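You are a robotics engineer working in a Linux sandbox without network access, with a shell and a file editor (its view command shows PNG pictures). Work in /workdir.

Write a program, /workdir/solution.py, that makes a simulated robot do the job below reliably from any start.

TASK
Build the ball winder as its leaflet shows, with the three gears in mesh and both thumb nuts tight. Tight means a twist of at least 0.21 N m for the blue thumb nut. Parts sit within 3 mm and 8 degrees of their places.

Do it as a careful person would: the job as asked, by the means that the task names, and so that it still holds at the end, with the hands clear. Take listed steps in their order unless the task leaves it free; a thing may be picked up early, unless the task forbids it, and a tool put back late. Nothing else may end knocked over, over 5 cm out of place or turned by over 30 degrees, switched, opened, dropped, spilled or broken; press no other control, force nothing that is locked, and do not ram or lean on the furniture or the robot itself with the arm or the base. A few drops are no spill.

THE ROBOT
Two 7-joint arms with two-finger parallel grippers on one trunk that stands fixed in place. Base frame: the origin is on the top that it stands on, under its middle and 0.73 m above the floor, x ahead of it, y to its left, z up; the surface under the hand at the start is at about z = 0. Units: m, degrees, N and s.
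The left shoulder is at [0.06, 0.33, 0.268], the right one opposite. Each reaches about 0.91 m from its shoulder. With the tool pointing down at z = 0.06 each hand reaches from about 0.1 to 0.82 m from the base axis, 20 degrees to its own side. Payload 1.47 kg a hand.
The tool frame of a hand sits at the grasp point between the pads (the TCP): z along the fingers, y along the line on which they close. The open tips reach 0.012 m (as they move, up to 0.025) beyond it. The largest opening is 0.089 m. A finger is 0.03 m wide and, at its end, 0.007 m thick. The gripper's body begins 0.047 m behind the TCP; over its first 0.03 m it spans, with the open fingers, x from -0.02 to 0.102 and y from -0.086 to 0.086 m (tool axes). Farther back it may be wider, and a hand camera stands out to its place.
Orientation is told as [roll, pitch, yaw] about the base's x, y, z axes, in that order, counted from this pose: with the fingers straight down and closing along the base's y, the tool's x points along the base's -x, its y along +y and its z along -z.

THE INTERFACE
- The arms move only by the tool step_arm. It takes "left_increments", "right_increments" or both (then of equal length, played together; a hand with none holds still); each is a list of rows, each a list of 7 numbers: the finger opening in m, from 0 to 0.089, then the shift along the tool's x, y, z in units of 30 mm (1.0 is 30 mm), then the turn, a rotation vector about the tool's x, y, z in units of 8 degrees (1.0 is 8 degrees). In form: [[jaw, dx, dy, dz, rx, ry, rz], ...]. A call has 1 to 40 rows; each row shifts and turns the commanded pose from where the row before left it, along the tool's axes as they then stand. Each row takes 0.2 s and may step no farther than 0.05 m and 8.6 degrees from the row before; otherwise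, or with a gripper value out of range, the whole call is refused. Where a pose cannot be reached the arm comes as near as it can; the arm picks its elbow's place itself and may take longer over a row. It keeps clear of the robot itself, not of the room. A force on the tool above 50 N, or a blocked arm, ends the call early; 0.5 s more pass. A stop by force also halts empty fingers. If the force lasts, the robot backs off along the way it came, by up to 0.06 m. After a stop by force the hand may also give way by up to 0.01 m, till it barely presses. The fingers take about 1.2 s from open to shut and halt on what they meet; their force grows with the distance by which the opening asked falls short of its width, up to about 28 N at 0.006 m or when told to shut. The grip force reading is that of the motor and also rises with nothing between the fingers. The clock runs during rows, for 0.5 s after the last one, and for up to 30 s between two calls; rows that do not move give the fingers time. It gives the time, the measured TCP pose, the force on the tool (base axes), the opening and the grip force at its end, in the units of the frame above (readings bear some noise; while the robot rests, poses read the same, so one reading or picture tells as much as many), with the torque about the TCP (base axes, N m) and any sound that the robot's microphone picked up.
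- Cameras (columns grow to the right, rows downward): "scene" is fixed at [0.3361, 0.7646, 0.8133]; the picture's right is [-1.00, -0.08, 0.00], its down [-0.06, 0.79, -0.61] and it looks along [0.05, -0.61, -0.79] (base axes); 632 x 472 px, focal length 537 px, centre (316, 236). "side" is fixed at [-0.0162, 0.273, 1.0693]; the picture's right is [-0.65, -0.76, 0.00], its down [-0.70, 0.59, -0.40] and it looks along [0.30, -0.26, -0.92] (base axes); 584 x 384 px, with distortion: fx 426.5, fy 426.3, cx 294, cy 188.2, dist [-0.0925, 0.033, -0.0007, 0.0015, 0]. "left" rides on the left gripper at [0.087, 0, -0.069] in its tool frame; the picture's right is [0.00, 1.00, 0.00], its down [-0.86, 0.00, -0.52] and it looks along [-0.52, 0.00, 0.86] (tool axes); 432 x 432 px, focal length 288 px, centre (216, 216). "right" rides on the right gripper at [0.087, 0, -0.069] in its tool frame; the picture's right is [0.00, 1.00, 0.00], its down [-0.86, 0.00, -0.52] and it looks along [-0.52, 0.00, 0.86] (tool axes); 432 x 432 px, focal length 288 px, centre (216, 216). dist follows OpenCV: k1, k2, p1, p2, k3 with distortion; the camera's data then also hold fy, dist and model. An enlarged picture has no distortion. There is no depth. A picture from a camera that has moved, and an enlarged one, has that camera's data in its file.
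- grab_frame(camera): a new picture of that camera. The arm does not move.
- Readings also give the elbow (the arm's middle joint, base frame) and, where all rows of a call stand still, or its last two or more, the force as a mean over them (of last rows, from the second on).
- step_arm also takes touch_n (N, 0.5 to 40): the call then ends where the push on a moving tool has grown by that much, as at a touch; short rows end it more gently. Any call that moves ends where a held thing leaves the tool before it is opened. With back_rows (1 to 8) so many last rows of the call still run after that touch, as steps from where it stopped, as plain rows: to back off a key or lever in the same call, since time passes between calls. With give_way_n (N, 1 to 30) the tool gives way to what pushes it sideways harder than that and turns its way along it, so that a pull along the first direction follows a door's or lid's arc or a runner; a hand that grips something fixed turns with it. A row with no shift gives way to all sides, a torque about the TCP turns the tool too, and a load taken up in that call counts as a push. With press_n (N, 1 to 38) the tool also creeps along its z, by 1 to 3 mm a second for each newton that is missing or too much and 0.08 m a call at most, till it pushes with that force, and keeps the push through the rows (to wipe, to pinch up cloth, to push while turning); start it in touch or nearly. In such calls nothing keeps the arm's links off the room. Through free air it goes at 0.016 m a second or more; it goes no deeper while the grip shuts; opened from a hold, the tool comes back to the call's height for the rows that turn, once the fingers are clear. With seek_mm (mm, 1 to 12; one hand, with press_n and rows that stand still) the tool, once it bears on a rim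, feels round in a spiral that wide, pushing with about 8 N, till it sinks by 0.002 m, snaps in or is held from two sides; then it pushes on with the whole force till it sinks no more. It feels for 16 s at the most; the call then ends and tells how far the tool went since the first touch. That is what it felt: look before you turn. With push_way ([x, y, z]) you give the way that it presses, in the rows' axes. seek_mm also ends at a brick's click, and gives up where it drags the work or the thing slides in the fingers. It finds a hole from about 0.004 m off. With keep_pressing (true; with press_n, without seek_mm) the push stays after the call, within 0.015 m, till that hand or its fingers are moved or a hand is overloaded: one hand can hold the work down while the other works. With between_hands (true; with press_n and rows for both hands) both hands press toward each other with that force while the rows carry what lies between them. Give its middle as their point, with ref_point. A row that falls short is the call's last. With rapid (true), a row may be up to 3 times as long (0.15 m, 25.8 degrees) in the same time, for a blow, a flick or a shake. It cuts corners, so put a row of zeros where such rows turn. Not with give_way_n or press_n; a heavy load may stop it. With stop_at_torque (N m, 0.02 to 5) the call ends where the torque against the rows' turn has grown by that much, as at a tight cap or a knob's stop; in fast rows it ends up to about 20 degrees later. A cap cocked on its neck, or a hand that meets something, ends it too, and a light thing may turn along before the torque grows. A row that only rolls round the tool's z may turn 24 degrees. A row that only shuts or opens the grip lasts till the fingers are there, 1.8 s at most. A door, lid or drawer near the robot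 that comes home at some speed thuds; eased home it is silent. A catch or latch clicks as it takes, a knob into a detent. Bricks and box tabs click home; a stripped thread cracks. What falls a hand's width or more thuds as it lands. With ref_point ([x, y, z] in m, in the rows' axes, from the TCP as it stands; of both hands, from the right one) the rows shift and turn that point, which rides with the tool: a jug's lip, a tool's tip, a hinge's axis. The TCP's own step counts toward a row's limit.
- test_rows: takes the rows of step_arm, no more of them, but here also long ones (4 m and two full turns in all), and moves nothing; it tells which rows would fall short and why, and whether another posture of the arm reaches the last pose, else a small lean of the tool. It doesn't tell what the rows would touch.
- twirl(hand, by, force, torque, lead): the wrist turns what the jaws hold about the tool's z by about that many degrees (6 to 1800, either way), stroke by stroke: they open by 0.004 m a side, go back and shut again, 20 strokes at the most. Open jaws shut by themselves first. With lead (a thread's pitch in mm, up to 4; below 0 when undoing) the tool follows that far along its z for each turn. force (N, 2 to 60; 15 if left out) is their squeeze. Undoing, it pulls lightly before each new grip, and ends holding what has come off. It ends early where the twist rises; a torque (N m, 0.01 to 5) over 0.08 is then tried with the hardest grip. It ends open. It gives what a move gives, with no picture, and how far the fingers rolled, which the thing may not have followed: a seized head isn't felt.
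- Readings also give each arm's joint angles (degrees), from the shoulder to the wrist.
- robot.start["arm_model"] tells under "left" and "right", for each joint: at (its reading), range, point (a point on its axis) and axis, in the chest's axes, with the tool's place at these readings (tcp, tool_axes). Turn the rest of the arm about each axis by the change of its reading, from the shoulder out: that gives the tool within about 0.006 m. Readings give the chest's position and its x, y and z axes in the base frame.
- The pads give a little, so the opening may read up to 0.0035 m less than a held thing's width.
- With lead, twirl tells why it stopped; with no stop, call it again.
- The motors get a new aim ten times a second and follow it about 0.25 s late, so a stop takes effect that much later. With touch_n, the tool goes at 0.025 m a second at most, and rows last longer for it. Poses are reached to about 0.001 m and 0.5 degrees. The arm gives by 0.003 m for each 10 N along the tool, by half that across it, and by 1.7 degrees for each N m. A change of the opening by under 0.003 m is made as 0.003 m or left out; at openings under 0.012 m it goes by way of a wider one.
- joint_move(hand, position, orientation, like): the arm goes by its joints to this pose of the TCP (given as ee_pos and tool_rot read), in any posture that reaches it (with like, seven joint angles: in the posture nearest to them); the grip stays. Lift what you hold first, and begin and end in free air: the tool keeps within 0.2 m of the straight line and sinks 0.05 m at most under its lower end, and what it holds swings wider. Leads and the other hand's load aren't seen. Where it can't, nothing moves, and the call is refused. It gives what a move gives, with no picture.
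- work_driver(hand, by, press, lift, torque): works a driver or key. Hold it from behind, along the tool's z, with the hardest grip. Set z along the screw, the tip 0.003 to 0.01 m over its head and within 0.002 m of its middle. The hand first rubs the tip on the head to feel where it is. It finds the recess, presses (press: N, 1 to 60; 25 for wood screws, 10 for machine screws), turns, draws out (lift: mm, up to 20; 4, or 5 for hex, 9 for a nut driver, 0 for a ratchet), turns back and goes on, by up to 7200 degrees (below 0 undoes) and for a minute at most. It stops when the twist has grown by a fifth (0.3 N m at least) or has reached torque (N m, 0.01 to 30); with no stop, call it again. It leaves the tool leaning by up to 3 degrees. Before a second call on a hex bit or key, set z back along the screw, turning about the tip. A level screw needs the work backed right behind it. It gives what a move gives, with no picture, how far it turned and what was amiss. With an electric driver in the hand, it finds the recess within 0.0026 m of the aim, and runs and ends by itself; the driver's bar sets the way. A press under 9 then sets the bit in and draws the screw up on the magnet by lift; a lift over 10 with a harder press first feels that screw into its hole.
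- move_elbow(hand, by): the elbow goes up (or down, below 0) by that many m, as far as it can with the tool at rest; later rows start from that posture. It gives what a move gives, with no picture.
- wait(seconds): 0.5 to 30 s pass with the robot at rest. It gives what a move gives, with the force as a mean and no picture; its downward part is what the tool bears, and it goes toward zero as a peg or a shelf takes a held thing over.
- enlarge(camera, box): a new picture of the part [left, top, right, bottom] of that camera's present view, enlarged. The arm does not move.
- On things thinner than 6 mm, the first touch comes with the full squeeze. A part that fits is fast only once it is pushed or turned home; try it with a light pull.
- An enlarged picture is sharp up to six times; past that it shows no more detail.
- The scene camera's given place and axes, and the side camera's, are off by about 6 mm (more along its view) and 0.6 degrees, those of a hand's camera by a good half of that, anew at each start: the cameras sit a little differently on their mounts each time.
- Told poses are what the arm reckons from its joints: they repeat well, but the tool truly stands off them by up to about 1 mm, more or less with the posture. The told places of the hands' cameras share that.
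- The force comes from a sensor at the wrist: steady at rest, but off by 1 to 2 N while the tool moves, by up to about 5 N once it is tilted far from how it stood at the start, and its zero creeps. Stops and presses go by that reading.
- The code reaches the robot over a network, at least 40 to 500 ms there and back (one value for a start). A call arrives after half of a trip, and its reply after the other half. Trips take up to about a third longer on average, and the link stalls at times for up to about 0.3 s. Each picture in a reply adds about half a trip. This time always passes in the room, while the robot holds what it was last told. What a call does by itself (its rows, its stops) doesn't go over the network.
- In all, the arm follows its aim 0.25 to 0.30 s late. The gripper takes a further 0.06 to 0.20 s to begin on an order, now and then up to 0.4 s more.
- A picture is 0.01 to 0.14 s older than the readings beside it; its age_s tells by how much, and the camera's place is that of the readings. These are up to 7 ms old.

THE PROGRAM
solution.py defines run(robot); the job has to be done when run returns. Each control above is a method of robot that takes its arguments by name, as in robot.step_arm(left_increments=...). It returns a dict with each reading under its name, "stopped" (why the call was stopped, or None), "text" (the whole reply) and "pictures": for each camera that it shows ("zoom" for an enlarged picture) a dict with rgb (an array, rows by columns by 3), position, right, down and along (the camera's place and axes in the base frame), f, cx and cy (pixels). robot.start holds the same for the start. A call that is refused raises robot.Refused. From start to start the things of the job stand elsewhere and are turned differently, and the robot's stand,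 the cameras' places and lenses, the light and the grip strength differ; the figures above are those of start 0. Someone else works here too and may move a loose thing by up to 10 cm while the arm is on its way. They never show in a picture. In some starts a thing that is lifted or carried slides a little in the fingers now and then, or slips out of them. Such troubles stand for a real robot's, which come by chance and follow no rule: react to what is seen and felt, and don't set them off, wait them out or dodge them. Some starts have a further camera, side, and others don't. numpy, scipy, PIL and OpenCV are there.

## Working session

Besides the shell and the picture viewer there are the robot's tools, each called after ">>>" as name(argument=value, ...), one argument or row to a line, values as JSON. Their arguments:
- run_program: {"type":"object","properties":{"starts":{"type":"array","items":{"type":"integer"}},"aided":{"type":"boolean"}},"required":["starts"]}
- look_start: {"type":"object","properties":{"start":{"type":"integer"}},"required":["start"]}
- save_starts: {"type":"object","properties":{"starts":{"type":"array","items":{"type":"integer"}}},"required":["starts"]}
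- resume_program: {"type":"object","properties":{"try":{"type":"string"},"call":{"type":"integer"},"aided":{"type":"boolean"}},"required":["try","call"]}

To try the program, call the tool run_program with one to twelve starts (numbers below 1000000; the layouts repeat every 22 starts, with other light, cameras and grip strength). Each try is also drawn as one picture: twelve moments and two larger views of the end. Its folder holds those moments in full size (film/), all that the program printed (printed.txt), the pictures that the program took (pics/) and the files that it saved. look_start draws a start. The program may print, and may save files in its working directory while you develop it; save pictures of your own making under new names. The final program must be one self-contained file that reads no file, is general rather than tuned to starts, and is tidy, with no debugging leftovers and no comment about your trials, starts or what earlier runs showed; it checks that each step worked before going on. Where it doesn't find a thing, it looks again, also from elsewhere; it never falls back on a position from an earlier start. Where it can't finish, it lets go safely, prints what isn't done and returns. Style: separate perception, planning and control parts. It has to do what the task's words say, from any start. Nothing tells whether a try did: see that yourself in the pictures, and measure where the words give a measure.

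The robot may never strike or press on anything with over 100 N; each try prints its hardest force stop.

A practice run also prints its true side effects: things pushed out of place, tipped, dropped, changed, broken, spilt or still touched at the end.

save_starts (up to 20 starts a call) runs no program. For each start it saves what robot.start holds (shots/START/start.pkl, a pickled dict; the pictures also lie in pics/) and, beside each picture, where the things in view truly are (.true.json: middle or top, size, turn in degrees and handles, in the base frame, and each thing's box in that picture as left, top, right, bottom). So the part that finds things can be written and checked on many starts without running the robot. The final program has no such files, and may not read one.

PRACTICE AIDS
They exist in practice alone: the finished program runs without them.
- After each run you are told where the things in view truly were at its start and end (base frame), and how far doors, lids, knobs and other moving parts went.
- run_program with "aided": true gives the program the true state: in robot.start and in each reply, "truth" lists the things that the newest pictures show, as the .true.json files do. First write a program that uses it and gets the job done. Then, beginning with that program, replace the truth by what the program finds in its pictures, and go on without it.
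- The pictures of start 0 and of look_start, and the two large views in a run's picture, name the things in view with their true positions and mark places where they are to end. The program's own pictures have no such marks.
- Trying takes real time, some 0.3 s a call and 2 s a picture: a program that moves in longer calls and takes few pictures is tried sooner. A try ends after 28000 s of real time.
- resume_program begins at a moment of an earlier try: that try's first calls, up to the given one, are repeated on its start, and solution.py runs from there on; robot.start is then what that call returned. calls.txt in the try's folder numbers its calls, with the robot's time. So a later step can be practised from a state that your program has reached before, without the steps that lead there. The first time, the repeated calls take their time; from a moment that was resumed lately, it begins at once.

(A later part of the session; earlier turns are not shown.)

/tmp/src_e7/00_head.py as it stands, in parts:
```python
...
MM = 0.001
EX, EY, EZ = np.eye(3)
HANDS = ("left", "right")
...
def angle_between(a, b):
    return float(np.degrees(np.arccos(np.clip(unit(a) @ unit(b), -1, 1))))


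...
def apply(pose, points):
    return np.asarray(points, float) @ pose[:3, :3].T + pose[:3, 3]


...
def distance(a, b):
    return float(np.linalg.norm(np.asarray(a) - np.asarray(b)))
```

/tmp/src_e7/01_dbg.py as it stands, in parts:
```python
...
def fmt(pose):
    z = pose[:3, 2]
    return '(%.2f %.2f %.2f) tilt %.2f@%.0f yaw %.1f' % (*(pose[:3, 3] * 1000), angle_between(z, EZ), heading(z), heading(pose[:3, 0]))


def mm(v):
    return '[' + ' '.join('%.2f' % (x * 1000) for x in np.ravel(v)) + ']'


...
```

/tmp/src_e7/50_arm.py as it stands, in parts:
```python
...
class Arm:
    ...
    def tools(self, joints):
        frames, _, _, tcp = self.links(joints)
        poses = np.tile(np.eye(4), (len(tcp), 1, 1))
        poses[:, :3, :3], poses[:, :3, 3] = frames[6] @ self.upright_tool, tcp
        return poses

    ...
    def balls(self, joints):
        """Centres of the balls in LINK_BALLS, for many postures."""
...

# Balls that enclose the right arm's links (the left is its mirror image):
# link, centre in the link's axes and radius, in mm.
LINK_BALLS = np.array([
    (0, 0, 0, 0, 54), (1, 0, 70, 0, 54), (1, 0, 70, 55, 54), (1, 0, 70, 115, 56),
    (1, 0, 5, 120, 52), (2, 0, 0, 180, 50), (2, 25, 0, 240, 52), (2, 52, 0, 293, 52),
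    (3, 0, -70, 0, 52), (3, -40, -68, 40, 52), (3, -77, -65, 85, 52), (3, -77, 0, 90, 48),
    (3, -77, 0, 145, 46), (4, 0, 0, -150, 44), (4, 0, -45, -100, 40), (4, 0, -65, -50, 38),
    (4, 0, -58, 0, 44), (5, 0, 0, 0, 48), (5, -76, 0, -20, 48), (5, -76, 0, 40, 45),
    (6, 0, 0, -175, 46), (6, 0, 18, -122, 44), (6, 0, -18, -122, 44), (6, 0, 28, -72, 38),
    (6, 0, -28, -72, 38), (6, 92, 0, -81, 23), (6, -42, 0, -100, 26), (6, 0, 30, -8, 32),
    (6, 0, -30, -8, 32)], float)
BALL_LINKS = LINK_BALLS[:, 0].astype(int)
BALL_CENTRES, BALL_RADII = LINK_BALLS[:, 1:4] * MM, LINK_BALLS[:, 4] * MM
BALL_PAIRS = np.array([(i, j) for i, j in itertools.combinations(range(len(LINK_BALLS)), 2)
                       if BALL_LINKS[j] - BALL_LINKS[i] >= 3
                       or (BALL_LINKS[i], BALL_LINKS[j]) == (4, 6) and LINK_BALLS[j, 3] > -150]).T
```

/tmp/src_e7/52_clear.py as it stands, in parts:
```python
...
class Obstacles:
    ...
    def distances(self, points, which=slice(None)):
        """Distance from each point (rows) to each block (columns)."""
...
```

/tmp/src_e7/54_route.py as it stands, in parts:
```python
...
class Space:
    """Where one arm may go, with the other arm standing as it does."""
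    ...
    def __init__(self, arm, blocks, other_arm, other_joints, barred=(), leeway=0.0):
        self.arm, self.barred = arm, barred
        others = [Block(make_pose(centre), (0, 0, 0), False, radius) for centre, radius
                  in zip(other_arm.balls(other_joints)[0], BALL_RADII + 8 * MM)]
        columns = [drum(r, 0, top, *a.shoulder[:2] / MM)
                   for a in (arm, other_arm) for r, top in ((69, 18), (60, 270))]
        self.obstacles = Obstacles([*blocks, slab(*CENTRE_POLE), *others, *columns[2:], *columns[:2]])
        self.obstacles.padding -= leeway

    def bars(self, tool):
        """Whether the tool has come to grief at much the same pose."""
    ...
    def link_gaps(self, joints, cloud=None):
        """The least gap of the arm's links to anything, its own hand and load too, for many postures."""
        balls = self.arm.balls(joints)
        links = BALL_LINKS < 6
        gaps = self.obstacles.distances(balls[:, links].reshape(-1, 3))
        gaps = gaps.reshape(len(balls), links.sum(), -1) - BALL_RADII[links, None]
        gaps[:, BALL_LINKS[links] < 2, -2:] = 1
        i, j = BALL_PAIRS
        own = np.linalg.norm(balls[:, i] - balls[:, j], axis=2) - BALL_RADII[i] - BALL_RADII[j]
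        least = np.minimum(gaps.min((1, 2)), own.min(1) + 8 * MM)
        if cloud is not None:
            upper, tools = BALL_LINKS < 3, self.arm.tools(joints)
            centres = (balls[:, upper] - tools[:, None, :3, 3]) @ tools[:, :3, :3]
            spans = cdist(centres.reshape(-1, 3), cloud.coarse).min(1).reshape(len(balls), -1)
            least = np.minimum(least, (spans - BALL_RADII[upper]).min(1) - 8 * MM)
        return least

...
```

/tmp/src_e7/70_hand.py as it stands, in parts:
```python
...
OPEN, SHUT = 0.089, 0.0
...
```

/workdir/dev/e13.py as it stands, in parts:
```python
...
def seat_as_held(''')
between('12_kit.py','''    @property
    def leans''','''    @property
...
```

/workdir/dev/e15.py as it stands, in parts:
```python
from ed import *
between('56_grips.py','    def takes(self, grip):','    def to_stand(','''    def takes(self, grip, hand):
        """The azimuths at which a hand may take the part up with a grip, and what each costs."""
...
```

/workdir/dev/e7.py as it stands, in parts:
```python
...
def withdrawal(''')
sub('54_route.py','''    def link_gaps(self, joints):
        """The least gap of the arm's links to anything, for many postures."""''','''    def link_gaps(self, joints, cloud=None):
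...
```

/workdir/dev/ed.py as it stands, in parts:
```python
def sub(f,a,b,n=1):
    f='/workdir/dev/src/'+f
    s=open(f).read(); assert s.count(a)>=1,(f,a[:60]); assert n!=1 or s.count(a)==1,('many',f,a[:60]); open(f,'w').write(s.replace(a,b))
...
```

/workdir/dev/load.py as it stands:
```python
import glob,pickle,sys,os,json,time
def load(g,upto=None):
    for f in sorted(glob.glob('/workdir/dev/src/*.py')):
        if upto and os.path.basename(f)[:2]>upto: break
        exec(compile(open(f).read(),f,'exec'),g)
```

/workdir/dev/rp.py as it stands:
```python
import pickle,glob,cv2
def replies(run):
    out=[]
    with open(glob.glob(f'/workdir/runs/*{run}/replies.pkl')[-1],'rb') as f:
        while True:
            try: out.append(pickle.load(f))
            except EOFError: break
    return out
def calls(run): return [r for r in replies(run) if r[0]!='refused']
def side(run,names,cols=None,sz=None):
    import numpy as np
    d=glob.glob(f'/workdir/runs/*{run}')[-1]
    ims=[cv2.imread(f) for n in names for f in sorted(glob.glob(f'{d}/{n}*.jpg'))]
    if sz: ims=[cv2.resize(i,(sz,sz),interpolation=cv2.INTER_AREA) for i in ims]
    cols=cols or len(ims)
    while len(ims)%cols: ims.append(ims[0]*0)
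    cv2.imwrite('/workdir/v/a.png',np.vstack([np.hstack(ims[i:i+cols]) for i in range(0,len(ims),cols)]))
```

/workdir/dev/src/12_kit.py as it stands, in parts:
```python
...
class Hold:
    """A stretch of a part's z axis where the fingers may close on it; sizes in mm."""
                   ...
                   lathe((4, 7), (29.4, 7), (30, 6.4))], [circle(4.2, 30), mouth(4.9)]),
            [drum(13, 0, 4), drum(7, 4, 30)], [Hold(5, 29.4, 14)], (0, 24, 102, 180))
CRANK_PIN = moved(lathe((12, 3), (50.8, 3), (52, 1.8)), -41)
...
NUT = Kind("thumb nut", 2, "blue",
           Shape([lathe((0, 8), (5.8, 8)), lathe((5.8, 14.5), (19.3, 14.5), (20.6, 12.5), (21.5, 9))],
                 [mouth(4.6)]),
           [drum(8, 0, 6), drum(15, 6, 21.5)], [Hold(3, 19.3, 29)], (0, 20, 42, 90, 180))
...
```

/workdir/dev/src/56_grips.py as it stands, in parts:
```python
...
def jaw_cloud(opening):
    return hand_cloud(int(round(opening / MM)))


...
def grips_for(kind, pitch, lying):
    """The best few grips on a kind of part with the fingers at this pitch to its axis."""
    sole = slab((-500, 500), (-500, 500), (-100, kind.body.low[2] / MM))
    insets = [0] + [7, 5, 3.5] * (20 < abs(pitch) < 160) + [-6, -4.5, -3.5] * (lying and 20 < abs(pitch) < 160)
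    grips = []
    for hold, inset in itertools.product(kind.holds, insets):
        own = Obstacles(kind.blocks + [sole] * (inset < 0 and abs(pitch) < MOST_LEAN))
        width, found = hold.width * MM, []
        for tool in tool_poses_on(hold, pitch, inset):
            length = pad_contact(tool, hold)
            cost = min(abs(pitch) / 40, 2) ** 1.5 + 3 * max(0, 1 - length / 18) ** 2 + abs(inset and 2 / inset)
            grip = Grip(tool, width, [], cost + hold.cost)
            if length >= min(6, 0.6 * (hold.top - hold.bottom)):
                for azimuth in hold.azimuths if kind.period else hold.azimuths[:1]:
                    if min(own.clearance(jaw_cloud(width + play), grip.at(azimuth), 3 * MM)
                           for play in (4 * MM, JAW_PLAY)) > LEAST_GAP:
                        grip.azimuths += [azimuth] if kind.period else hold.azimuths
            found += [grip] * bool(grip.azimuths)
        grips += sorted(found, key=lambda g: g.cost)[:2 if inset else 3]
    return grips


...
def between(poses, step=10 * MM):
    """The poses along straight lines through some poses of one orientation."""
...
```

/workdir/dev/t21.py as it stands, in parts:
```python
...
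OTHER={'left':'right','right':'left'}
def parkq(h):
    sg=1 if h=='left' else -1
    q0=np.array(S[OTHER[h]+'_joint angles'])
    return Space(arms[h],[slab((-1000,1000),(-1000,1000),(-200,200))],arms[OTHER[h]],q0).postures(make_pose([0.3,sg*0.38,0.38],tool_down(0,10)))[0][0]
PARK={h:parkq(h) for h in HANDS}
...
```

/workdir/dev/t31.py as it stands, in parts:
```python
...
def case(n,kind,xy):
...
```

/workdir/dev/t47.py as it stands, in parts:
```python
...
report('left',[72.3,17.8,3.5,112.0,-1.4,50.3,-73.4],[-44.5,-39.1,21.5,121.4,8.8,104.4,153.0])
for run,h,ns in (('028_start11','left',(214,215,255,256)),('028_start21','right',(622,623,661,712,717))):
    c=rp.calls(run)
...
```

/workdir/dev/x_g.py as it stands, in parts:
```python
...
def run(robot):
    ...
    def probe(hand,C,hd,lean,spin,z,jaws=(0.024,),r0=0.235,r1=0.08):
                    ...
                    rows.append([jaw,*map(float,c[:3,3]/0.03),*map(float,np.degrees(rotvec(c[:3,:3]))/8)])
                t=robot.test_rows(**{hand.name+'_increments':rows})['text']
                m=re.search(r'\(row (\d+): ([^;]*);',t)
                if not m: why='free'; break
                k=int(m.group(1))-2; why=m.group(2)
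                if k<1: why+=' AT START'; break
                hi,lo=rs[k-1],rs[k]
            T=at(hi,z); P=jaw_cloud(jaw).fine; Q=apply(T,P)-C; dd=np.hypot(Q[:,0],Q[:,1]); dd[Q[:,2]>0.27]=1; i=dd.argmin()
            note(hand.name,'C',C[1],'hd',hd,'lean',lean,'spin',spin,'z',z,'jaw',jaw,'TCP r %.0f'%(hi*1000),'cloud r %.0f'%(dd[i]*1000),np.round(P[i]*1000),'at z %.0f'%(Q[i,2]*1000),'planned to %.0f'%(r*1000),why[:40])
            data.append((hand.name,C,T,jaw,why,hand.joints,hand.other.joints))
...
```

```bash
cd /workdir/runs; cut -c1-170 029_start11/notes.txt | sed 's/the arm would meet//; s/planned to/pl/; s/C 0.33 //'
```

```text
#17 left hd -30 lean 60 spin 0 z 0.03 jaw 0.0 TCP r 87 cloud r 58 [16.  0. 24.] at z 32 pl 120  the robot's body
#17 left hd -30 lean 60 spin 0 z 0.03 jaw 0.04 TCP r 87 cloud r 62 [ 16. -20.  24.] at z 32 pl 120  the robot's body
#21 left hd -30 lean 60 spin 180 z 0.03 jaw 0.0 TCP r 87 cloud r 58 [-16.   0.  24.] at z 32 pl 120  the robot's body
#21 left hd -30 lean 60 spin 180 z 0.03 jaw 0.04 TCP r 87 cloud r 62 [-16.  20.  24.] at z 32 pl 120  the robot's body
#23 left hd -30 lean 60 spin 90 z 0.03 jaw 0.0 TCP r 115 cloud r 91 [-1. -7. 24.] at z 23 pl 120  the robot's body
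#23 left hd -30 lean 60 spin 90 z 0.03 jaw 0.04 TCP r 115 cloud r 81 [ -1. -26.  24.] at z 41 pl 120  the robot's body
#28 left hd -30 lean 45 spin 0 z 0.03 jaw 0.0 TCP r 88 cloud r 60 [16.  0. 24.] at z 24 pl 120  the robot's body
#28 left hd -30 lean 45 spin 0 z 0.03 jaw 0.04 TCP r 88 cloud r 63 [ 16. -20.  24.] at z 24 pl 120  the robot's body
#32 left hd -30 lean 45 spin 180 z 0.03 jaw 0.0 TCP r 91 cloud r 62 [-16.   0.  24.] at z 24 pl 120 free
#32 left hd -30 lean 45 spin 180 z 0.03 jaw 0.04 TCP r 91 cloud r 66 [-16. -20.  24.] at z 24 pl 120 free
#34 left hd -30 lean 45 spin 90 z 0.03 jaw 0.0 TCP r 128 cloud r 106 [-1. -7. 24.] at z 17 pl 120 free
#34 left hd -30 lean 45 spin 90 z 0.03 jaw 0.04 TCP r 128 cloud r 92 [ -1. -26.  24.] at z 32 pl 120 free
#39 left hd -30 lean 30 spin 0 z 0.03 jaw 0.0 TCP r 119 cloud r 66 [110.   1. -85.] at z 159 pl 120  the robot's body
#39 left hd -30 lean 30 spin 0 z 0.03 jaw 0.04 TCP r 119 cloud r 66 [110.   1. -85.] at z 159 pl 120  the robot's body
#42 left hd -30 lean 30 spin 180 z 0.03 jaw 0.0 TCP r 85 cloud r 59 [-16.   0.  24.] at z 17 pl 120  the robot's body AT S
#42 left hd -30 lean 30 spin 180 z 0.03 jaw 0.04 TCP r 85 cloud r 63 [-16.  20.  24.] at z 17 pl 120  the robot's body AT S
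#44 left hd -30 lean 30 spin 90 z 0.03 jaw 0.0 TCP r 132 cloud r 109 [ -1. -51. -41.] at z 91 pl 120  the robot's body
#44 left hd -30 lean 30 spin 90 z 0.03 jaw 0.04 TCP r 132 cloud r 92 [ -1. -71. -41.] at z 101 pl 120  the robot's body
#49 left hd 10 lean 60 spin 0 z 0.03 jaw 0.024 TCP r 85 cloud r 57 [ 16. -12.  25.] at z 31 pl 120  the robot's body AT S
#53 left hd 10 lean 60 spin 180 z 0.03 jaw 0.024 TCP r 85 cloud r 57 [-16. -12.  25.] at z 31 pl 120  the robot's body AT S
#55 left hd 10 lean 60 spin 90 z 0.03 jaw 0.024 TCP r 117 cloud r 86 [ -1. -18.  25.] at z 34 pl 120  the robot's body
#60 left hd 10 lean 45 spin 0 z 0.03 jaw 0.024 TCP r 91 cloud r 64 [ 16. -12.  25.] at z 24 pl 120  the robot's body
#64 left hd 10 lean 45 spin 180 z 0.03 jaw 0.024 TCP r 91 cloud r 63 [-16. -12.  25.] at z 24 pl 120 free
#66 left hd 10 lean 45 spin 90 z 0.03 jaw 0.024 TCP r 125 cloud r 94 [ -1. -18.  25.] at z 25 pl 120  the robot's body
#71 left hd 10 lean 30 spin 0 z 0.03 jaw 0.024 TCP r 123 cloud r 70 [110.   1. -85.] at z 159 pl 160  the robot's body AT S
#74 left hd 10 lean 30 spin 180 z 0.03 jaw 0.024 TCP r 101 cloud r 76 [-16.  12.  25.] at z 16 pl 160 free
#79 left hd 10 lean 30 spin 90 z 0.03 jaw 0.024 TCP r 135 cloud r 100 [ -1. -64. -41.] at z 98 pl 120  the robot's body
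#85 left hd -30 lean 60 spin 0 z 0.08 jaw 0.024 TCP r 87 cloud r 59 [16. 12. 25.] at z 81 pl 120  the robot's body
#89 left hd -30 lean 60 spin 180 z 0.08 jaw 0.024 TCP r 87 cloud r 59 [-16. -12.  25.] at z 81 pl 120  the robot's body
#90 POSTURE [ 72.   5. -22. 104.  -4. 133.   9.] [ 59.   4.  -9. 104.  -4. 133.  10.]
#93 left hd -30 lean 60 spin 0 z 0.14 jaw 0.024 TCP r 235 cloud r 206 [16. 12. 25.] at z 141 pl 120 free
#96 left hd -30 lean 60 spin 180 z 0.14 jaw 0.024 TCP r 235 cloud r 206 [-16. -12.  25.] at z 141 pl 120 free
#100 left hd -30 lean 60 spin 0 z 0.2 jaw 0.024 TCP r 235 cloud r 206 [16. 12. 25.] at z 201 pl 120 free
#103 left hd -30 lean 60 spin 180 z 0.2 jaw 0.024 TCP r 235 cloud r 206 [-16. -12.  25.] at z 201 pl 120 free
#106 left hd -30 lean 60 spin 0 z 0.26 jaw 0.024 TCP r 235 cloud r 206 [16. 12. 25.] at z 261 pl 120 free
#110 left hd -30 lean 60 spin 180 z 0.26 jaw 0.024 TCP r 235 cloud r 206 [-16. -12.  25.] at z 261 pl 120 free
#110 left parked [ 28.2   5.9   1.7 117.6   0.  116.4   0.3]
#110 right -30 0 0 0.03 no posture
#110 right -30 0 180 0.03 no posture
#110 right -30 0 90 0.03 no posture
#110 right -30 15 0 0.03 no posture
#110 right -30 15 180 0.03 no posture
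#110 right -30 15 90 0.03 no posture
#110 right -30 30 0 0.03 no posture
#110 right -30 30 180 0.03 no posture
#110 right -30 30 90 0.03 no posture
#110 right -30 45 0 0.03 no posture
#110 right -30 45 180 0.03 no posture
#110 right -30 45 90 0.03 no posture
```

```bash
cd /workdir/dev; python3 t47.py 2>&1 | cut -c1-260; grep -n "^#21[0-8] \|^#25[2-9] " ../runs/028_start11/trace.txt | cut -c1-250
```

```text
left [ 72.3  17.8   3.5 112.   -1.4  50.3 -73.4] (191.94 -181.55 124.52) tilt 179.94@97 yaw -149.93
   column gap by ball [(3, [0, -70, 0], 46, 529), (3, [-40, -68, 40], 96, 534), (3, [-77, 0, 90], 149, 532), (3, [-77, -65, 85], 151, 534), (3, [-77, 0, 145], 194, 497)]
   cloud gap 402.8 at [-14.00 64.00 -41.09]
   axis dist [528. 528. 528. 528. 528.] [125. 175. 225. 275. 325.]
   own 63 [  4.   0. -58.   0.  44.] [   6.    0.  -18. -122.   44.]
   other 4 [  6.  92.   0. -81.  23.] [ 1.  0. 70.  0. 54.]
left [  83.3   46.5  -78.1  150.5 -138.4  -65.7  129.6] (167.18 272.45 65.03) tilt 148.06@170 yaw -12.90
   column gap by ball [(6, [0, 30, -8], 29, 71), (6, [0, -30, -8], 44, 72), (6, [-42, 0, -100], 51, 172), (6, [0, 28, -72], 56, 125), (6, [0, -28, -72], 68, 126)]
   cloud gap 31.3 at [-16.00 -18.50 24.91]
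   axis dist [122. 147. 173. 198. 224.] [ 65. 107. 150. 192. 235.]
   own 67 [  4.   0. -58.   0.  44.] [   6.    0.   18. -122.   44.]
       []
left [  81.8   47.   -75.3  152.4 -136.1  -63.   127.9] (157.51 275.01 50.10) tilt 147.97@170 yaw -12.87
   column gap by ball [(6, [0, 30, -8], 19, 56), (6, [0, -30, -8], 35, 57), (6, [-42, 0, -100], 41, 157), (6, [0, 28, -72], 46, 110), (6, [0, -28, -72], 58, 111)]
   cloud gap 21.4 at [-16.00 -18.50 24.91]
   axis dist [112. 137. 163. 189. 215.] [ 50.  92. 135. 177. 220.]
   own 67 [  4.   0. -58.   0.  44.] [   6.    0.   18. -122.   44.]
       ["row 6 (row 6: the arm would meet the robot's body; short by 0.004 m and 0.0 degrees)"]
left [ 145.8  -25.5  -93.5  156.4  151.1  -49.  -105.6] (149.73 262.95 64.04) tilt 158.29@134 yaw -4.72
   column gap by ball [(6, [0, 30, -8], 12, 78), (6, [0, 28, -72], 28, 137), (6, [-42, 0, -100], 31, 168), (6, [0, -30, -8], 39, 64), (6, [0, 18, -122], 44, 181)]
   cloud gap 21.9 at [-16.00 -18.50 24.91]
   axis dist [112. 130. 148. 167. 185.] [ 64. 110. 157. 203. 250.]
   own 59 [  4.   0. -58.   0.  44.] [   6.    0.  -18. -122.   44.]
       []
left [ 147.1  -24.8  -95.1  156.5  151.4  -48.1 -106.2] (149.08 263.64 61.16) tilt 158.27@134 yaw -4.72
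   column gap by ball [(6, [0, 30, -8], 11, 75), (6, [0, 28, -72], 28, 134), (6, [-42, 0, -100], 30, 166), (6, [0, -30, -8], 38, 61), (6, [0, 18, -122], 43, 178)]
   cloud gap 21.0 at [-16.00 -18.50 24.91]
   axis dist [111. 129. 148. 166. 184.] [ 61. 108. 154. 200. 247.]
   own 59 [  4.   0. -58.   0.  44.] [   6.    0.  -18. -122.   44.]
       ["row 2 (row 2: the arm would meet the robot's body; short by 0.004 m and 0.0 degrees)"]
right [  47.7   59.8  -81.2  149.  -133.3  -71.6  -92.3] (183.34 -367.19 59.56) tilt 147.38@161 yaw -165.46
   column gap by ball [(6, [92, 0, -81], 28, 170), (6, [0, 30, -8], 32, 74), (6, [0, -30, -8], 54, 58), (6, [0, 28, -72], 60, 127), (6, [0, -28, -72], 81, 112)]
   cloud gap 30.7 at [96.00 14.00 -62.00]
   axis dist [129. 156. 183. 210. 236.] [ 60. 102. 144. 186. 228.]
   own 61 [  4.   0. -58.   0.  44.] [   6.    0.  -18. -122.   44.]
       []
right [  46.6   59.7  -77.7  151.3 -130.6  -68.3  -93.6] (171.18 -362.46 41.23) tilt 147.18@161 yaw -165.38
   column gap by ball [(6, [92, 0, -81], 17, 152), (6, [0, 30, -8], 20, 55), (6, [0, -30, -8], 41, 39), (6, [0, 28, -72], 48, 109), (6, [0, -28, -72], 69, 94)]
   cloud gap 18.6 at [96.00 14.00 -62.00]
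   axis dist [116. 143. 170. 197. 224.] [ 41.  83. 125. 167. 209.]
   own 60 [  4.   0. -58.   0.  44.] [   6.    0.  -18. -122.   44.]
       ["row 8 (row 8: the arm would meet the robot's body; short by 0.004 m and 0.0 degrees)"]
right [  47.1   64.6  -79.6  151.6 -128.4  -72.3   83.6] (171.82 -363.95 43.30) tilt 146.88@160 yaw 13.22
   column gap by ball [(6, [0, -30, -8], 21, 57), (6, [0, 30, -8], 42, 42), (6, [0, -28, -72], 49, 111), (6, [-42, 0, -100], 55, 147), (6, [0, 28, -72], 70, 96)]
   cloud gap 25.1 at [-16.00 -18.50 24.91]
   axis dist [117. 144. 171. 199. 226.] [ 43.  85. 127. 169. 211.]
   own 60 [  4.   0. -58.   0.  44.] [   6.    0.   18. -122.   44.]
       ["row 7 (row 7: the arm would meet the robot's body; short by 0.003 m and 0.0 degrees)"]
right [  46.    59.8  -76.6  151.9 -129.3  -67.3  -94.4] (169.07 -361.62 34.71) tilt 147.46@160 yaw -165.49
   column gap by ball [(6, [92, 0, -81], 14, 145), (6, [0, 30, -8], 18, 49), (6, [0, -30, -8], 39, 33), (6, [0, 28, -72], 45, 102), (6, [0, -28, -72], 66, 87)]
   cloud gap 16.0 at [96.00 14.00 -62.00]
   axis dist [113. 140. 167. 194. 221.] [ 35.  77. 119. 161. 203.]
   own 60 [  4.   0. -58.   0.  44.] [   6.    0.  -18. -122.   44.]
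       []
right [  46.8   60.4  -77.9  152.  -129.6  -68.4  -94.6] (169.60 -361.80 39.15) tilt 147.48@160 yaw -165.67
   column gap by ball [(6, [92, 0, -81], 14, 150), (6, [0, 30, -8], 18, 53), (6, [0, -30, -8], 39, 37), (6, [0, 28, -72], 46, 107), (6, [0, -28, -72], 67, 92)]
   cloud gap 16.3 at [96.00 14.00 -62.00]
   axis dist [114. 141. 168. 195. 221.] [ 39.  81. 123. 166. 208.]
   own 60 [  4.   0. -58.   0.  44.] [   6.    0.  -18. -122.   44.]
       ["row 1 (row 1: the arm would meet the robot's body; short by 0.018 m and 0.0 degrees)"]
161:#211 363.2 step_arm left 7 {} [167.20 272.40 63.90] [1.3, -32.8, 167.1] F [1.2, 0.3, 0.1] M [-0.03, 0.15, 0.05] jaw 0.0239 0.0 None 
162:#212 364.4 wait left 0 {'seconds': 0.6} [167.30 272.30 64.20] [1.3, -32.7, 167.1] F [1.4, 0.5, 0.1] M [-0.05, 0.17, 0.07] jaw 0.0239 0.0 None 
163:#214 365.8 step_arm left 1 {} [167.10 273.00 65.10] [1.5, -31.9, 167.0] F [1.5, 0.4, 0.0] M [-0.05, 0.19, 0.06] jaw 0.0239 0.1 None 
164:#215 367.7 step_arm left 10 {'touch_n': 6} [157.50 275.00 50.40] [1.5, -32.0, 167.1] F [1.5, 0.4, 0.0] M [-0.05, 0.18, 0.07] jaw 0.0239 0.1 None 
165:#216 368.5 step_arm left 1 {} [157.60 275.00 50.40] [1.5, -32.0, 167.0] F [1.4, 0.4, -0.1] M [-0.04, 0.19, 0.07] jaw 0.0239 0.0 None 
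166:#217 369.6 step_arm left 2 {} [178.40 271.20 83.00] [1.5, -31.9, 167.0] F [1.3, 0.4, -0.2] M [-0.04, 0.17, 0.06] jaw 0.0239 0.1 None 
167:#218 370.8 wait left 0 {'seconds': 0.6} [178.20 271.40 82.80] [1.5, -32.0, 167.1] F [1.3, 0.4, -0.1] M [-0.03, 0.16, 0.06] jaw 0.0239 0.1 None 
195:#252 455.6 step_arm left 7 {} [149.50 263.00 63.70] [-14.2, -16.8, 175.3] F [1.2, 0.6, 0.1] M [-0.08, 0.18, 0.08] jaw 0.0239 0.1 None 
196:#253 456.8 wait left 0 {'seconds': 0.6} [149.50 263.10 63.90] [-14.1, -16.7, 175.3] F [1.2, 0.7, 0.0] M [-0.08, 0.18, 0.08] jaw 0.0239 0.1 None 
197:#255 458.1 step_arm left 1 {} [149.50 263.00 63.90] [-14.1, -16.7, 175.3] F [1.3, 0.6, 0.1] M [-0.08, 0.2, 0.08] jaw 0.0239 0.0 None 
198:#256 459.2 step_arm left 9 {'touch_n': 6} [149.00 263.80 60.80] [-14.1, -16.7, 175.2] F [1.4, 0.6, -0.1] M [-0.08, 0.2, 0.09] jaw 0.0239 0.1 None 
199:#257 460.0 step_arm left 1 {} [149.10 263.70 60.90] [-14.1, -16.7, 175.3] F [1.4, 0.6, -0.1] M [-0.07, 0.2, 0.09] jaw 0.0239 0.1 None 
200:#258 461.1 step_arm left 2 {} [157.30 254.10 92.90] [-14.1, -16.6, 175.3] F [1.2, 0.7, -0.4] M [-0.07, 0.18, 0.08] jaw 0.0239 0.0 None 
201:#259 462.3 wait left 0 {'seconds': 0.6} [157.10 254.20 92.80] [-14.1, -16.7, 175.3] F [1.2, 0.8, -0.3] M [-0.09, 0.18, 0.08] jaw 0.0239 0.1 None 
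```

```bash
cd /workdir/dev; cat > t48.py <<'EOF'
from t21 import *
import rp
P=jaw_cloud(OPEN).fine; cam=P[:,0]>0.06
def rep(T,C,label):
    Q=apply(T,P)-C; d=np.hypot(Q[:,0],Q[:,1]); d[Q[:,2]>0.27]=1
    i=np.where(cam,1,d).argmin(); j=np.where(cam,d,1).argmin()
    print(label,'open r %.0f'%(d[i]*1000),np.round(P[i]*1000),'z %.0f'%(Q[i,2]*1000),' cam r %.0f z %.0f'%(d[j]*1000,Q[j,2]*1000))
for h,C,T,jaw,why,q,qo in pickle.load(open('../runs/029_start11/guard.pkl','rb')):
    if jaw!=0.04 and distance(T[:2,3],C[:2])<0.2: rep(T,C,'lean %.0f %s'%(angle_between(T[:3,2],-EZ),why[-14:]))
for run,h,ns in (('028_start11','left',(215,256)),('028_start21','right',(623,661,712,717))):
    c=rp.calls(run)
    for n in ns: rep(arms[h].tools(np.array(c[n][2][h+'_joint angles']))[0],arms[h].shoulder*[1,1,0],run+' %d'%n)
q=np.array([72.3,17.8,3.5,112.0,-1.4,50.3,-73.4]);O=arms['right'].balls(np.array([-44.5,-39.1,21.5,121.4,8.8,104.4,153.0]))[0]
D=cdist(apply(arms['left'].tools(q)[0],P),O)-BALL_RADII;i,j=np.unravel_index(D.argmin(),D.shape);print(D.min(),P[i],LINK_BALLS[j])
D[cam]=1;i,j=np.unravel_index(D.argmin(),D.shape);print(D.min(),P[i],LINK_BALLS[j])
EOF
python3 t48.py; grep -h "pole" ../runs/018_start1/notes.txt | wc -l; grep -rh "first bad row" ../runs/*/printed.txt | head
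```

```text
lean 60 e robot's body open r 82 [ 16. -44.  12.] z 38  cam r 93 z 144
lean 60 e robot's body open r 82 [-16.  44.  12.] z 38  cam r 189 z -22
lean 60 e robot's body open r 80 [ -1. -51.  12.] z 68  cam r 188 z 76
lean 45 e robot's body open r 82 [ 16. -44.  12.] z 33  cam r 64 z 142
lean 45 free open r 84 [-16.  44.  12.] z 33  cam r 196 z 31
lean 45 free open r 84 [ -1. -51.  12.] z 58  cam r 187 z 93
lean 30 e robot's body open r 109 [ 16. -44.  12.] z 28  cam r 66 z 159
lean 30  body AT START open r 76 [-57.   2. -79.] z 127  cam r 187 z 58
lean 30 e robot's body open r 76 [ -1. -96. -55.] z 126  cam r 174 z 102
lean 60  body AT START open r 80 [ 16. -44.  12.] z 38  cam r 91 z 144
lean 60  body AT START open r 80 [-16. -44.  12.] z 38  cam r 187 z -22
lean 60 e robot's body open r 81 [ -1. -51.  12.] z 68  cam r 189 z 76
lean 45 e robot's body open r 84 [ 16. -44.  12.] z 33  cam r 67 z 142
lean 45 free open r 84 [-16. -44.  12.] z 33  cam r 196 z 31
lean 45 e robot's body open r 81 [ -1. -51.  12.] z 58  cam r 184 z 93
lean 30  body AT START open r 112 [16. 44. 12.] z 28  cam r 70 z 159
lean 30 free open r 92 [-57.   2. -79.] z 127  cam r 203 z 58
lean 30 e robot's body open r 79 [ -1. -96. -55.] z 126  cam r 177 z 102
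lean 60 e robot's body open r 82 [ 16. -44.  12.] z 88  cam r 93 z 194
lean 60 e robot's body open r 82 [-16.  44.  12.] z 88  cam r 189 z 28
028_start11 215 open r 88 [-16. -44.  12.] z 48  cam r 210 z 74
028_start11 256 open r 79 [-16. -51.  12.] z 67  cam r 196 z 137
028_start21 623 open r 87 [16. 44. 12.] z 51  cam r 79 z 142
028_start21 661 open r 89 [-16. -44.  12.] z 53  cam r 213 z 74
028_start21 712 open r 85 [16. 44. 12.] z 44  cam r 76 z 136
028_start21 717 open r 86 [16. 44. 12.] z 48  cam r 76 z 140
0.008852870926944832 [ 0.09 -0.01 -0.1 ] [ 1.  0. 70.  0. 54.]
0.027044955018242105 [ 0.06 -0.   -0.11] [ 1.  0. 70.  0. 54.]
12
```

```bash
cd /workdir/dev; cp -r src src_e16; cat > e17.py <<'EOF'
from ed import *
sub('50_arm.py','''# Balls that enclose the right arm's links (the left is its mirror image):
# link, centre in the link's axes and radius, in mm.
''','''# Balls that enclose the right arm's links (the left is its mirror image): link, centre in the link's
# axes and radius, in mm.  The fingers count as wide open, as they do when the robot keeps clear of itself.
''')
sub('50_arm.py','''(6, -42, 0, -100, 26), (6, 0, 30, -8, 32),
    (6, 0, -30, -8, 32)], float)''','''(6, -42, 0, -100, 26), (6, 0, 78, -50, 33),
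    (6, 0, -78, -50, 33), (6, 10, 47, 5, 27), (6, 10, -47, 5, 27), (6, -10, 47, 5, 27),
    (6, -10, -47, 5, 27)], float)''')
sub('54_route.py','''        self.obstacles.padding -= leeway
''','''        self.obstacles.padding -= leeway
        self.robot = slice(len(blocks) + 1, None)
''')
between('54_route.py','''        balls = self.arm.balls(joints)
        links = BALL_LINKS < 6
''','''        i, j = BALL_PAIRS
''','''        def gaps_of(chosen, which):
            spans = self.obstacles.distances(balls[:, chosen].reshape(-1, 3), which)
            return spans.reshape(len(balls), chosen.sum(), -1) - BALL_RADII[chosen, None]

        balls, links = self.arm.balls(joints), BALL_LINKS < 6
        gaps = gaps_of(links, slice(None))
        gaps[:, BALL_LINKS[links] < 2, -2:] = 1
''')
sub('54_route.py','''least = np.minimum(gaps.min((1, 2)), own.min(1) + 8 * MM)''','''least = np.min([gaps.min((1, 2)), gaps_of(~links, self.robot).min((1, 2)), own.min(1) + 8 * MM], axis=0)''')
sub('12_kit.py','''[Hold(5, 29.4, 14)], (0, 24''','''[Hold(5, 29.4, 14), Hold(0, 4, 26, cost=4)], (0, 24''')
sub('56_grips.py','''        grips += sorted(found, key=lambda g: g.cost)[:2 if inset else 3]
''','''        best = sorted(found, key=lambda g: g.cost)[:2 if inset else 3]
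        grips += best + [grip for grip in found[1::3] if lying and grip not in best]
''')
EOF
python3 e17.py; cat > t49.py <<'EOF'
from t21 import *
import rp
def g(h,q,qo=None):
    sp=Space(arms[h],[],arms[OTHER[h]],PARK[OTHER[h]] if qo is None else np.array(qo)); return sp.link_gaps(np.array(q)[None])[0]*1000
print(PARK)
for run,h,ns in (('028_start11','left',(214,215,256)),('028_start21','right',(622,623,661,712,717))):
    c=rp.calls(run)
    for n in ns: print(run,n,'%.1f'%g(h,c[n][2][h+'_joint angles']))
print(g('left',[72.3,17.8,3.5,112.0,-1.4,50.3,-73.4]))
for run in ('028_start3','028_start6','028_start9','028_start10','028_start8'):
    c=rp.calls(run); G=[(g(h,r[2][h+'_joint angles'],r[2][OTHER[h]+'_joint angles']),i,h) for i,r in enumerate(c) if 'left_ee_pos' in r[2] for h in HANDS]
    print(run,[(round(a),i,h) for a,i,h in sorted(G)[:40:5]])
EOF
python3 t49.py; (python3 -u t35.py 3 > /tmp/a.txt 2>&1 & python3 -u t35.py 6 5 > /tmp/b.txt 2>&1; wait); cat /tmp/a.txt /tmp/b.txt
```

```text
{'left': array([-44.38, -38.96,  21.3 , 121.28,   8.72, 104.51, 153.  ]), 'right': array([-44.4 , -38.95,  21.33, 121.27,   8.74, 104.5 , 153.  ])}
028_start11 214 19.4
028_start11 215 9.6
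028_start11 256 0.3
028_start21 622 20.5
028_start21 623 8.9
028_start21 661 10.5
028_start21 712 6.9
028_start21 717 7.5
-3.46373575925827
028_start3 [(-6, 531, 'left'), (-5, 231, 'right'), (-3, 819, 'right'), (-2, 200, 'right'), (-1, 547, 'right'), (-1, 579, 'left'), (-1, 567, 'right'), (0, 673, 'left')]
028_start6 [(-14, 504, 'left'), (-10, 491, 'left'), (-6, 649, 'right'), (-6, 648, 'left'), (2, 502, 'left'), (2, 269, 'right'), (7, 498, 'left'), (8, 496, 'right')]
028_start9 [(-20, 696, 'right'), (-15, 684, 'left'), (-13, 666, 'right'), (-13, 665, 'left'), (-7, 662, 'right'), (-6, 627, 'right'), (-3, 254, 'left'), (-2, 255, 'right')]
028_start10 [(-22, 582, 'left'), (-22, 581, 'right'), (2, 179, 'right'), (2, 358, 'right'), (5, 708, 'left'), (10, 586, 'right'), (11, 589, 'left'), (12, 169, 'right')]
028_start8 [(-21, 587, 'left'), (-15, 575, 'left'), (-14, 318, 'left'), (-4, 330, 'left'), (4, 483, 'right'), (15, 806, 'right'), (16, 498, 'left'), (19, 473, 'right')]
== 121 brass bush (164.84 271.74 12.06) tilt 100.79@167 yaw -18.28
    5.0 (170.51 265.13 34.89) tilt 129.71@158 yaw -174.85 [ 110.  -73.  -73.  142.  -24.  115. -101.]
   staged left cost 13.3 pitch 150 lean 50 (375.09 -189.11 22.72) tilt 102.00@-135 yaw 45.00 46s
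    5.0 (363.56 -191.87 44.22) tilt 149.18@16 yaw -130.71 [ 78.  26.  -8.  94. -31.  63. -49.]
   staged left cost 12.5 pitch 75 lean 31 (364.71 -194.85 25.13) tilt 18.00@-90 yaw -90.00 17s
   direct left cost 0.6 pitch 0 lean 0 5.0 2s
== 131 thumb nut (175.64 -356.22 13.54) tilt 86.25@177 yaw 169.38
    inf (168.83 -361.89 36.19) tilt 155.78@138 yaw 0.95 [  65.   41. -116.  150. -153.  -78.  104.]
   staged right cost 14.6 pitch 105 lean 24 (333.72 -249.65 23.80) tilt 90.00@0 yaw 0.00 35s
    5.0 (360.11 -249.65 44.59) tilt 165.00@-180 yaw -0.00 [55. 52.  6. 48.  8. 89. 58.]
   staged left cost 6.2 pitch 75 lean 15 (341.15 -249.65 11.77) tilt 18.00@0 yaw 0.00 13s
   direct right cost 2.0 pitch 0 lean 0 5.0 3s
== 109 thumb nut (152.24 -356.91 13.72) tilt 88.20@3 yaw 1.27
   staged NONE  16s
```

```bash
cd /workdir/dev; cat > t50.py <<'EOF'
from t31 import *
import rp
def which(h,q,qo):
    B=arms[h].balls(np.array(q))[0];O=arms[OTHER[h]].balls(np.array(qo))[0]
    D=cdist(B,O)-BALL_RADII[:,None]-BALL_RADII;i,j=np.unravel_index(D.argmin(),D.shape)
    a,b=BALL_PAIRS;own=np.linalg.norm(B[a]-B[b],axis=1)-BALL_RADII[a]-BALL_RADII[b];k=own.argmin()
    col=min((np.hypot(*(B[n,:2]-s.shoulder[:2]))-0.06-BALL_RADII[n],n) for s in arms.values() for n in range(len(B)) if BALL_LINKS[n]>2 and B[n,2]<0.3)
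    print(h,fmt(arms[h].tools(np.array(q))[0]),'other %.0f'%(D.min()*1000),LINK_BALLS[i],LINK_BALLS[j],'own %.0f'%(own[k]*1000),'col %.0f'%(col[0]*1000))
for run,n,h in (('028_start3',531,'left'),('028_start6',504,'left'),('028_start9',696,'right'),('028_start10',582,'left'),('028_start8',587,'left'),('028_start8',318,'left')):
    r=rp.calls(run)[n][2]
    for h in HANDS:
        try: which(h,r[h+'_joint angles'],r[OTHER[h]+'_joint angles'])
        except ValueError: pass
case(109,NUT,(152,-357))
EOF
python3 -u t50.py
```

```text
right (247.91 206.86 190.17) tilt 168.00@106 yaw 61.64 other 2 [  6.   0. -78. -50.  33.] [ 1.  0. 70.  0. 54.] own 63 col 63
right (256.63 311.62 200.79) tilt 164.98@75 yaw -104.80 other -6 [  6.   0.  78. -50.  33.] [ 1.  0. 70.  0. 54.] own 61 col 25
left (99.37 -143.59 197.41) tilt 159.18@-132 yaw -0.66 other -12 [  6.   0. -78. -50.  33.] [ 1.  0. 70.  0. 54.] own 62 col 43
right (293.07 238.66 183.64) tilt 179.73@-141 yaw 150.03 other -14 [  5. -76.   0. -20.  48.] [  6.   0.  78. -50.  33.] own 62 col 77
right (232.48 195.69 200.51) tilt 179.74@-170 yaw 59.82 other -13 [  6.   0. -78. -50.  33.] [ 1.  0. 70.  0. 54.] own 61 col 49
right (259.73 286.97 186.23) tilt 164.45@124 yaw -55.71 other -6 [  5. -76.   0. -20.  48.] [  6.   0.  78. -50.  33.] own 66 col 79
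== 109 thumb nut (152.24 -356.91 13.72) tilt 88.20@3 yaw 1.27
-150 19 {'left': {'hit83': 57}, 'right': {'hit85': 57}}
-135 18 {'left': {'hit83': 126}, 'right': {'hit85': 126}}
-120 19 {'left': {'hit83': 152, 'hit1': 19}, 'right': {'hit85': 152, 'hit1': 19}}
-105 27 {'left': {'hit83': 189, 'hit1': 52, 'hit0': 2}, 'right': {'hit85': 189, 'hit1': 52, 'hit0': 2}}
-90 34 {'left': {'hit83': 212, 'hit1': 77, 'hit0': 17}, 'right': {'hit85': 212, 'hit1': 77, 'hit0': 17}}
-75 27 {'left': {'hit83': 134, 'hit1': 97, 'hit0': 12}, 'right': {'hit85': 134, 'hit1': 97, 'hit0': 12}}
-60 8 {'left': {'hit0': 25, 'hit1': 42, 'hit39': 5}, 'right': {'hit0': 25, 'hit1': 42, 'hit39': 5}}
-45 7 {'left': {'hit47': 1, 'hit1': 31, 'hit0': 17}, 'right': {'hit47': 1, 'hit1': 31, 'hit0': 17}}
-30 7 {'left': {'hit46': 1, 'hit1': 19, 'hit0': 14, 'hit42': 1}, 'right': {'hit46': 1, 'hit1': 19, 'hit0': 14, 'hit42': 1}}
30 7 {'left': {'hit1': 35}, 'right': {'hit1': 35}}
45 7 {'left': {'hit0': 21, 'hit1': 28}, 'right': {'hit0': 21, 'hit1': 28}}
60 8 {'left': {'hit0': 25, 'hit1': 42, 'hit39': 5}, 'right': {'hit0': 25, 'hit1': 42, 'hit39': 5}}
75 27 {'left': {'hit1': 108, 'hit39': 99, 'hit0': 21, 'posture': 15}, 'right': {'hit1': 108, 'hit39': 99, 'hit0': 21, 'posture': 15}}
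90 34 {'left': {'hit1': 119, 'hit83': 134, 'hit39': 14, 'hit0': 31, 'hit50': 8}, 'right': {'hit1': 119, 'hit85': 139, 'hit39': 17, 'hit0': 31}}
105 27 {'left': {'hit83': 174, 'hit1': 61, 'hit0': 8}, 'right': {'hit85': 174, 'hit1': 61, 'hit0': 8}}
120 19 {'left': {'hit83': 145, 'hit1': 26}, 'right': {'hit85': 145, 'hit1': 26}}
135 18 {'left': {'hit83': 126}, 'right': {'hit85': 126}}
150 19 {'left': {'hit83': 57}, 'right': {'hit85': 57}}
```

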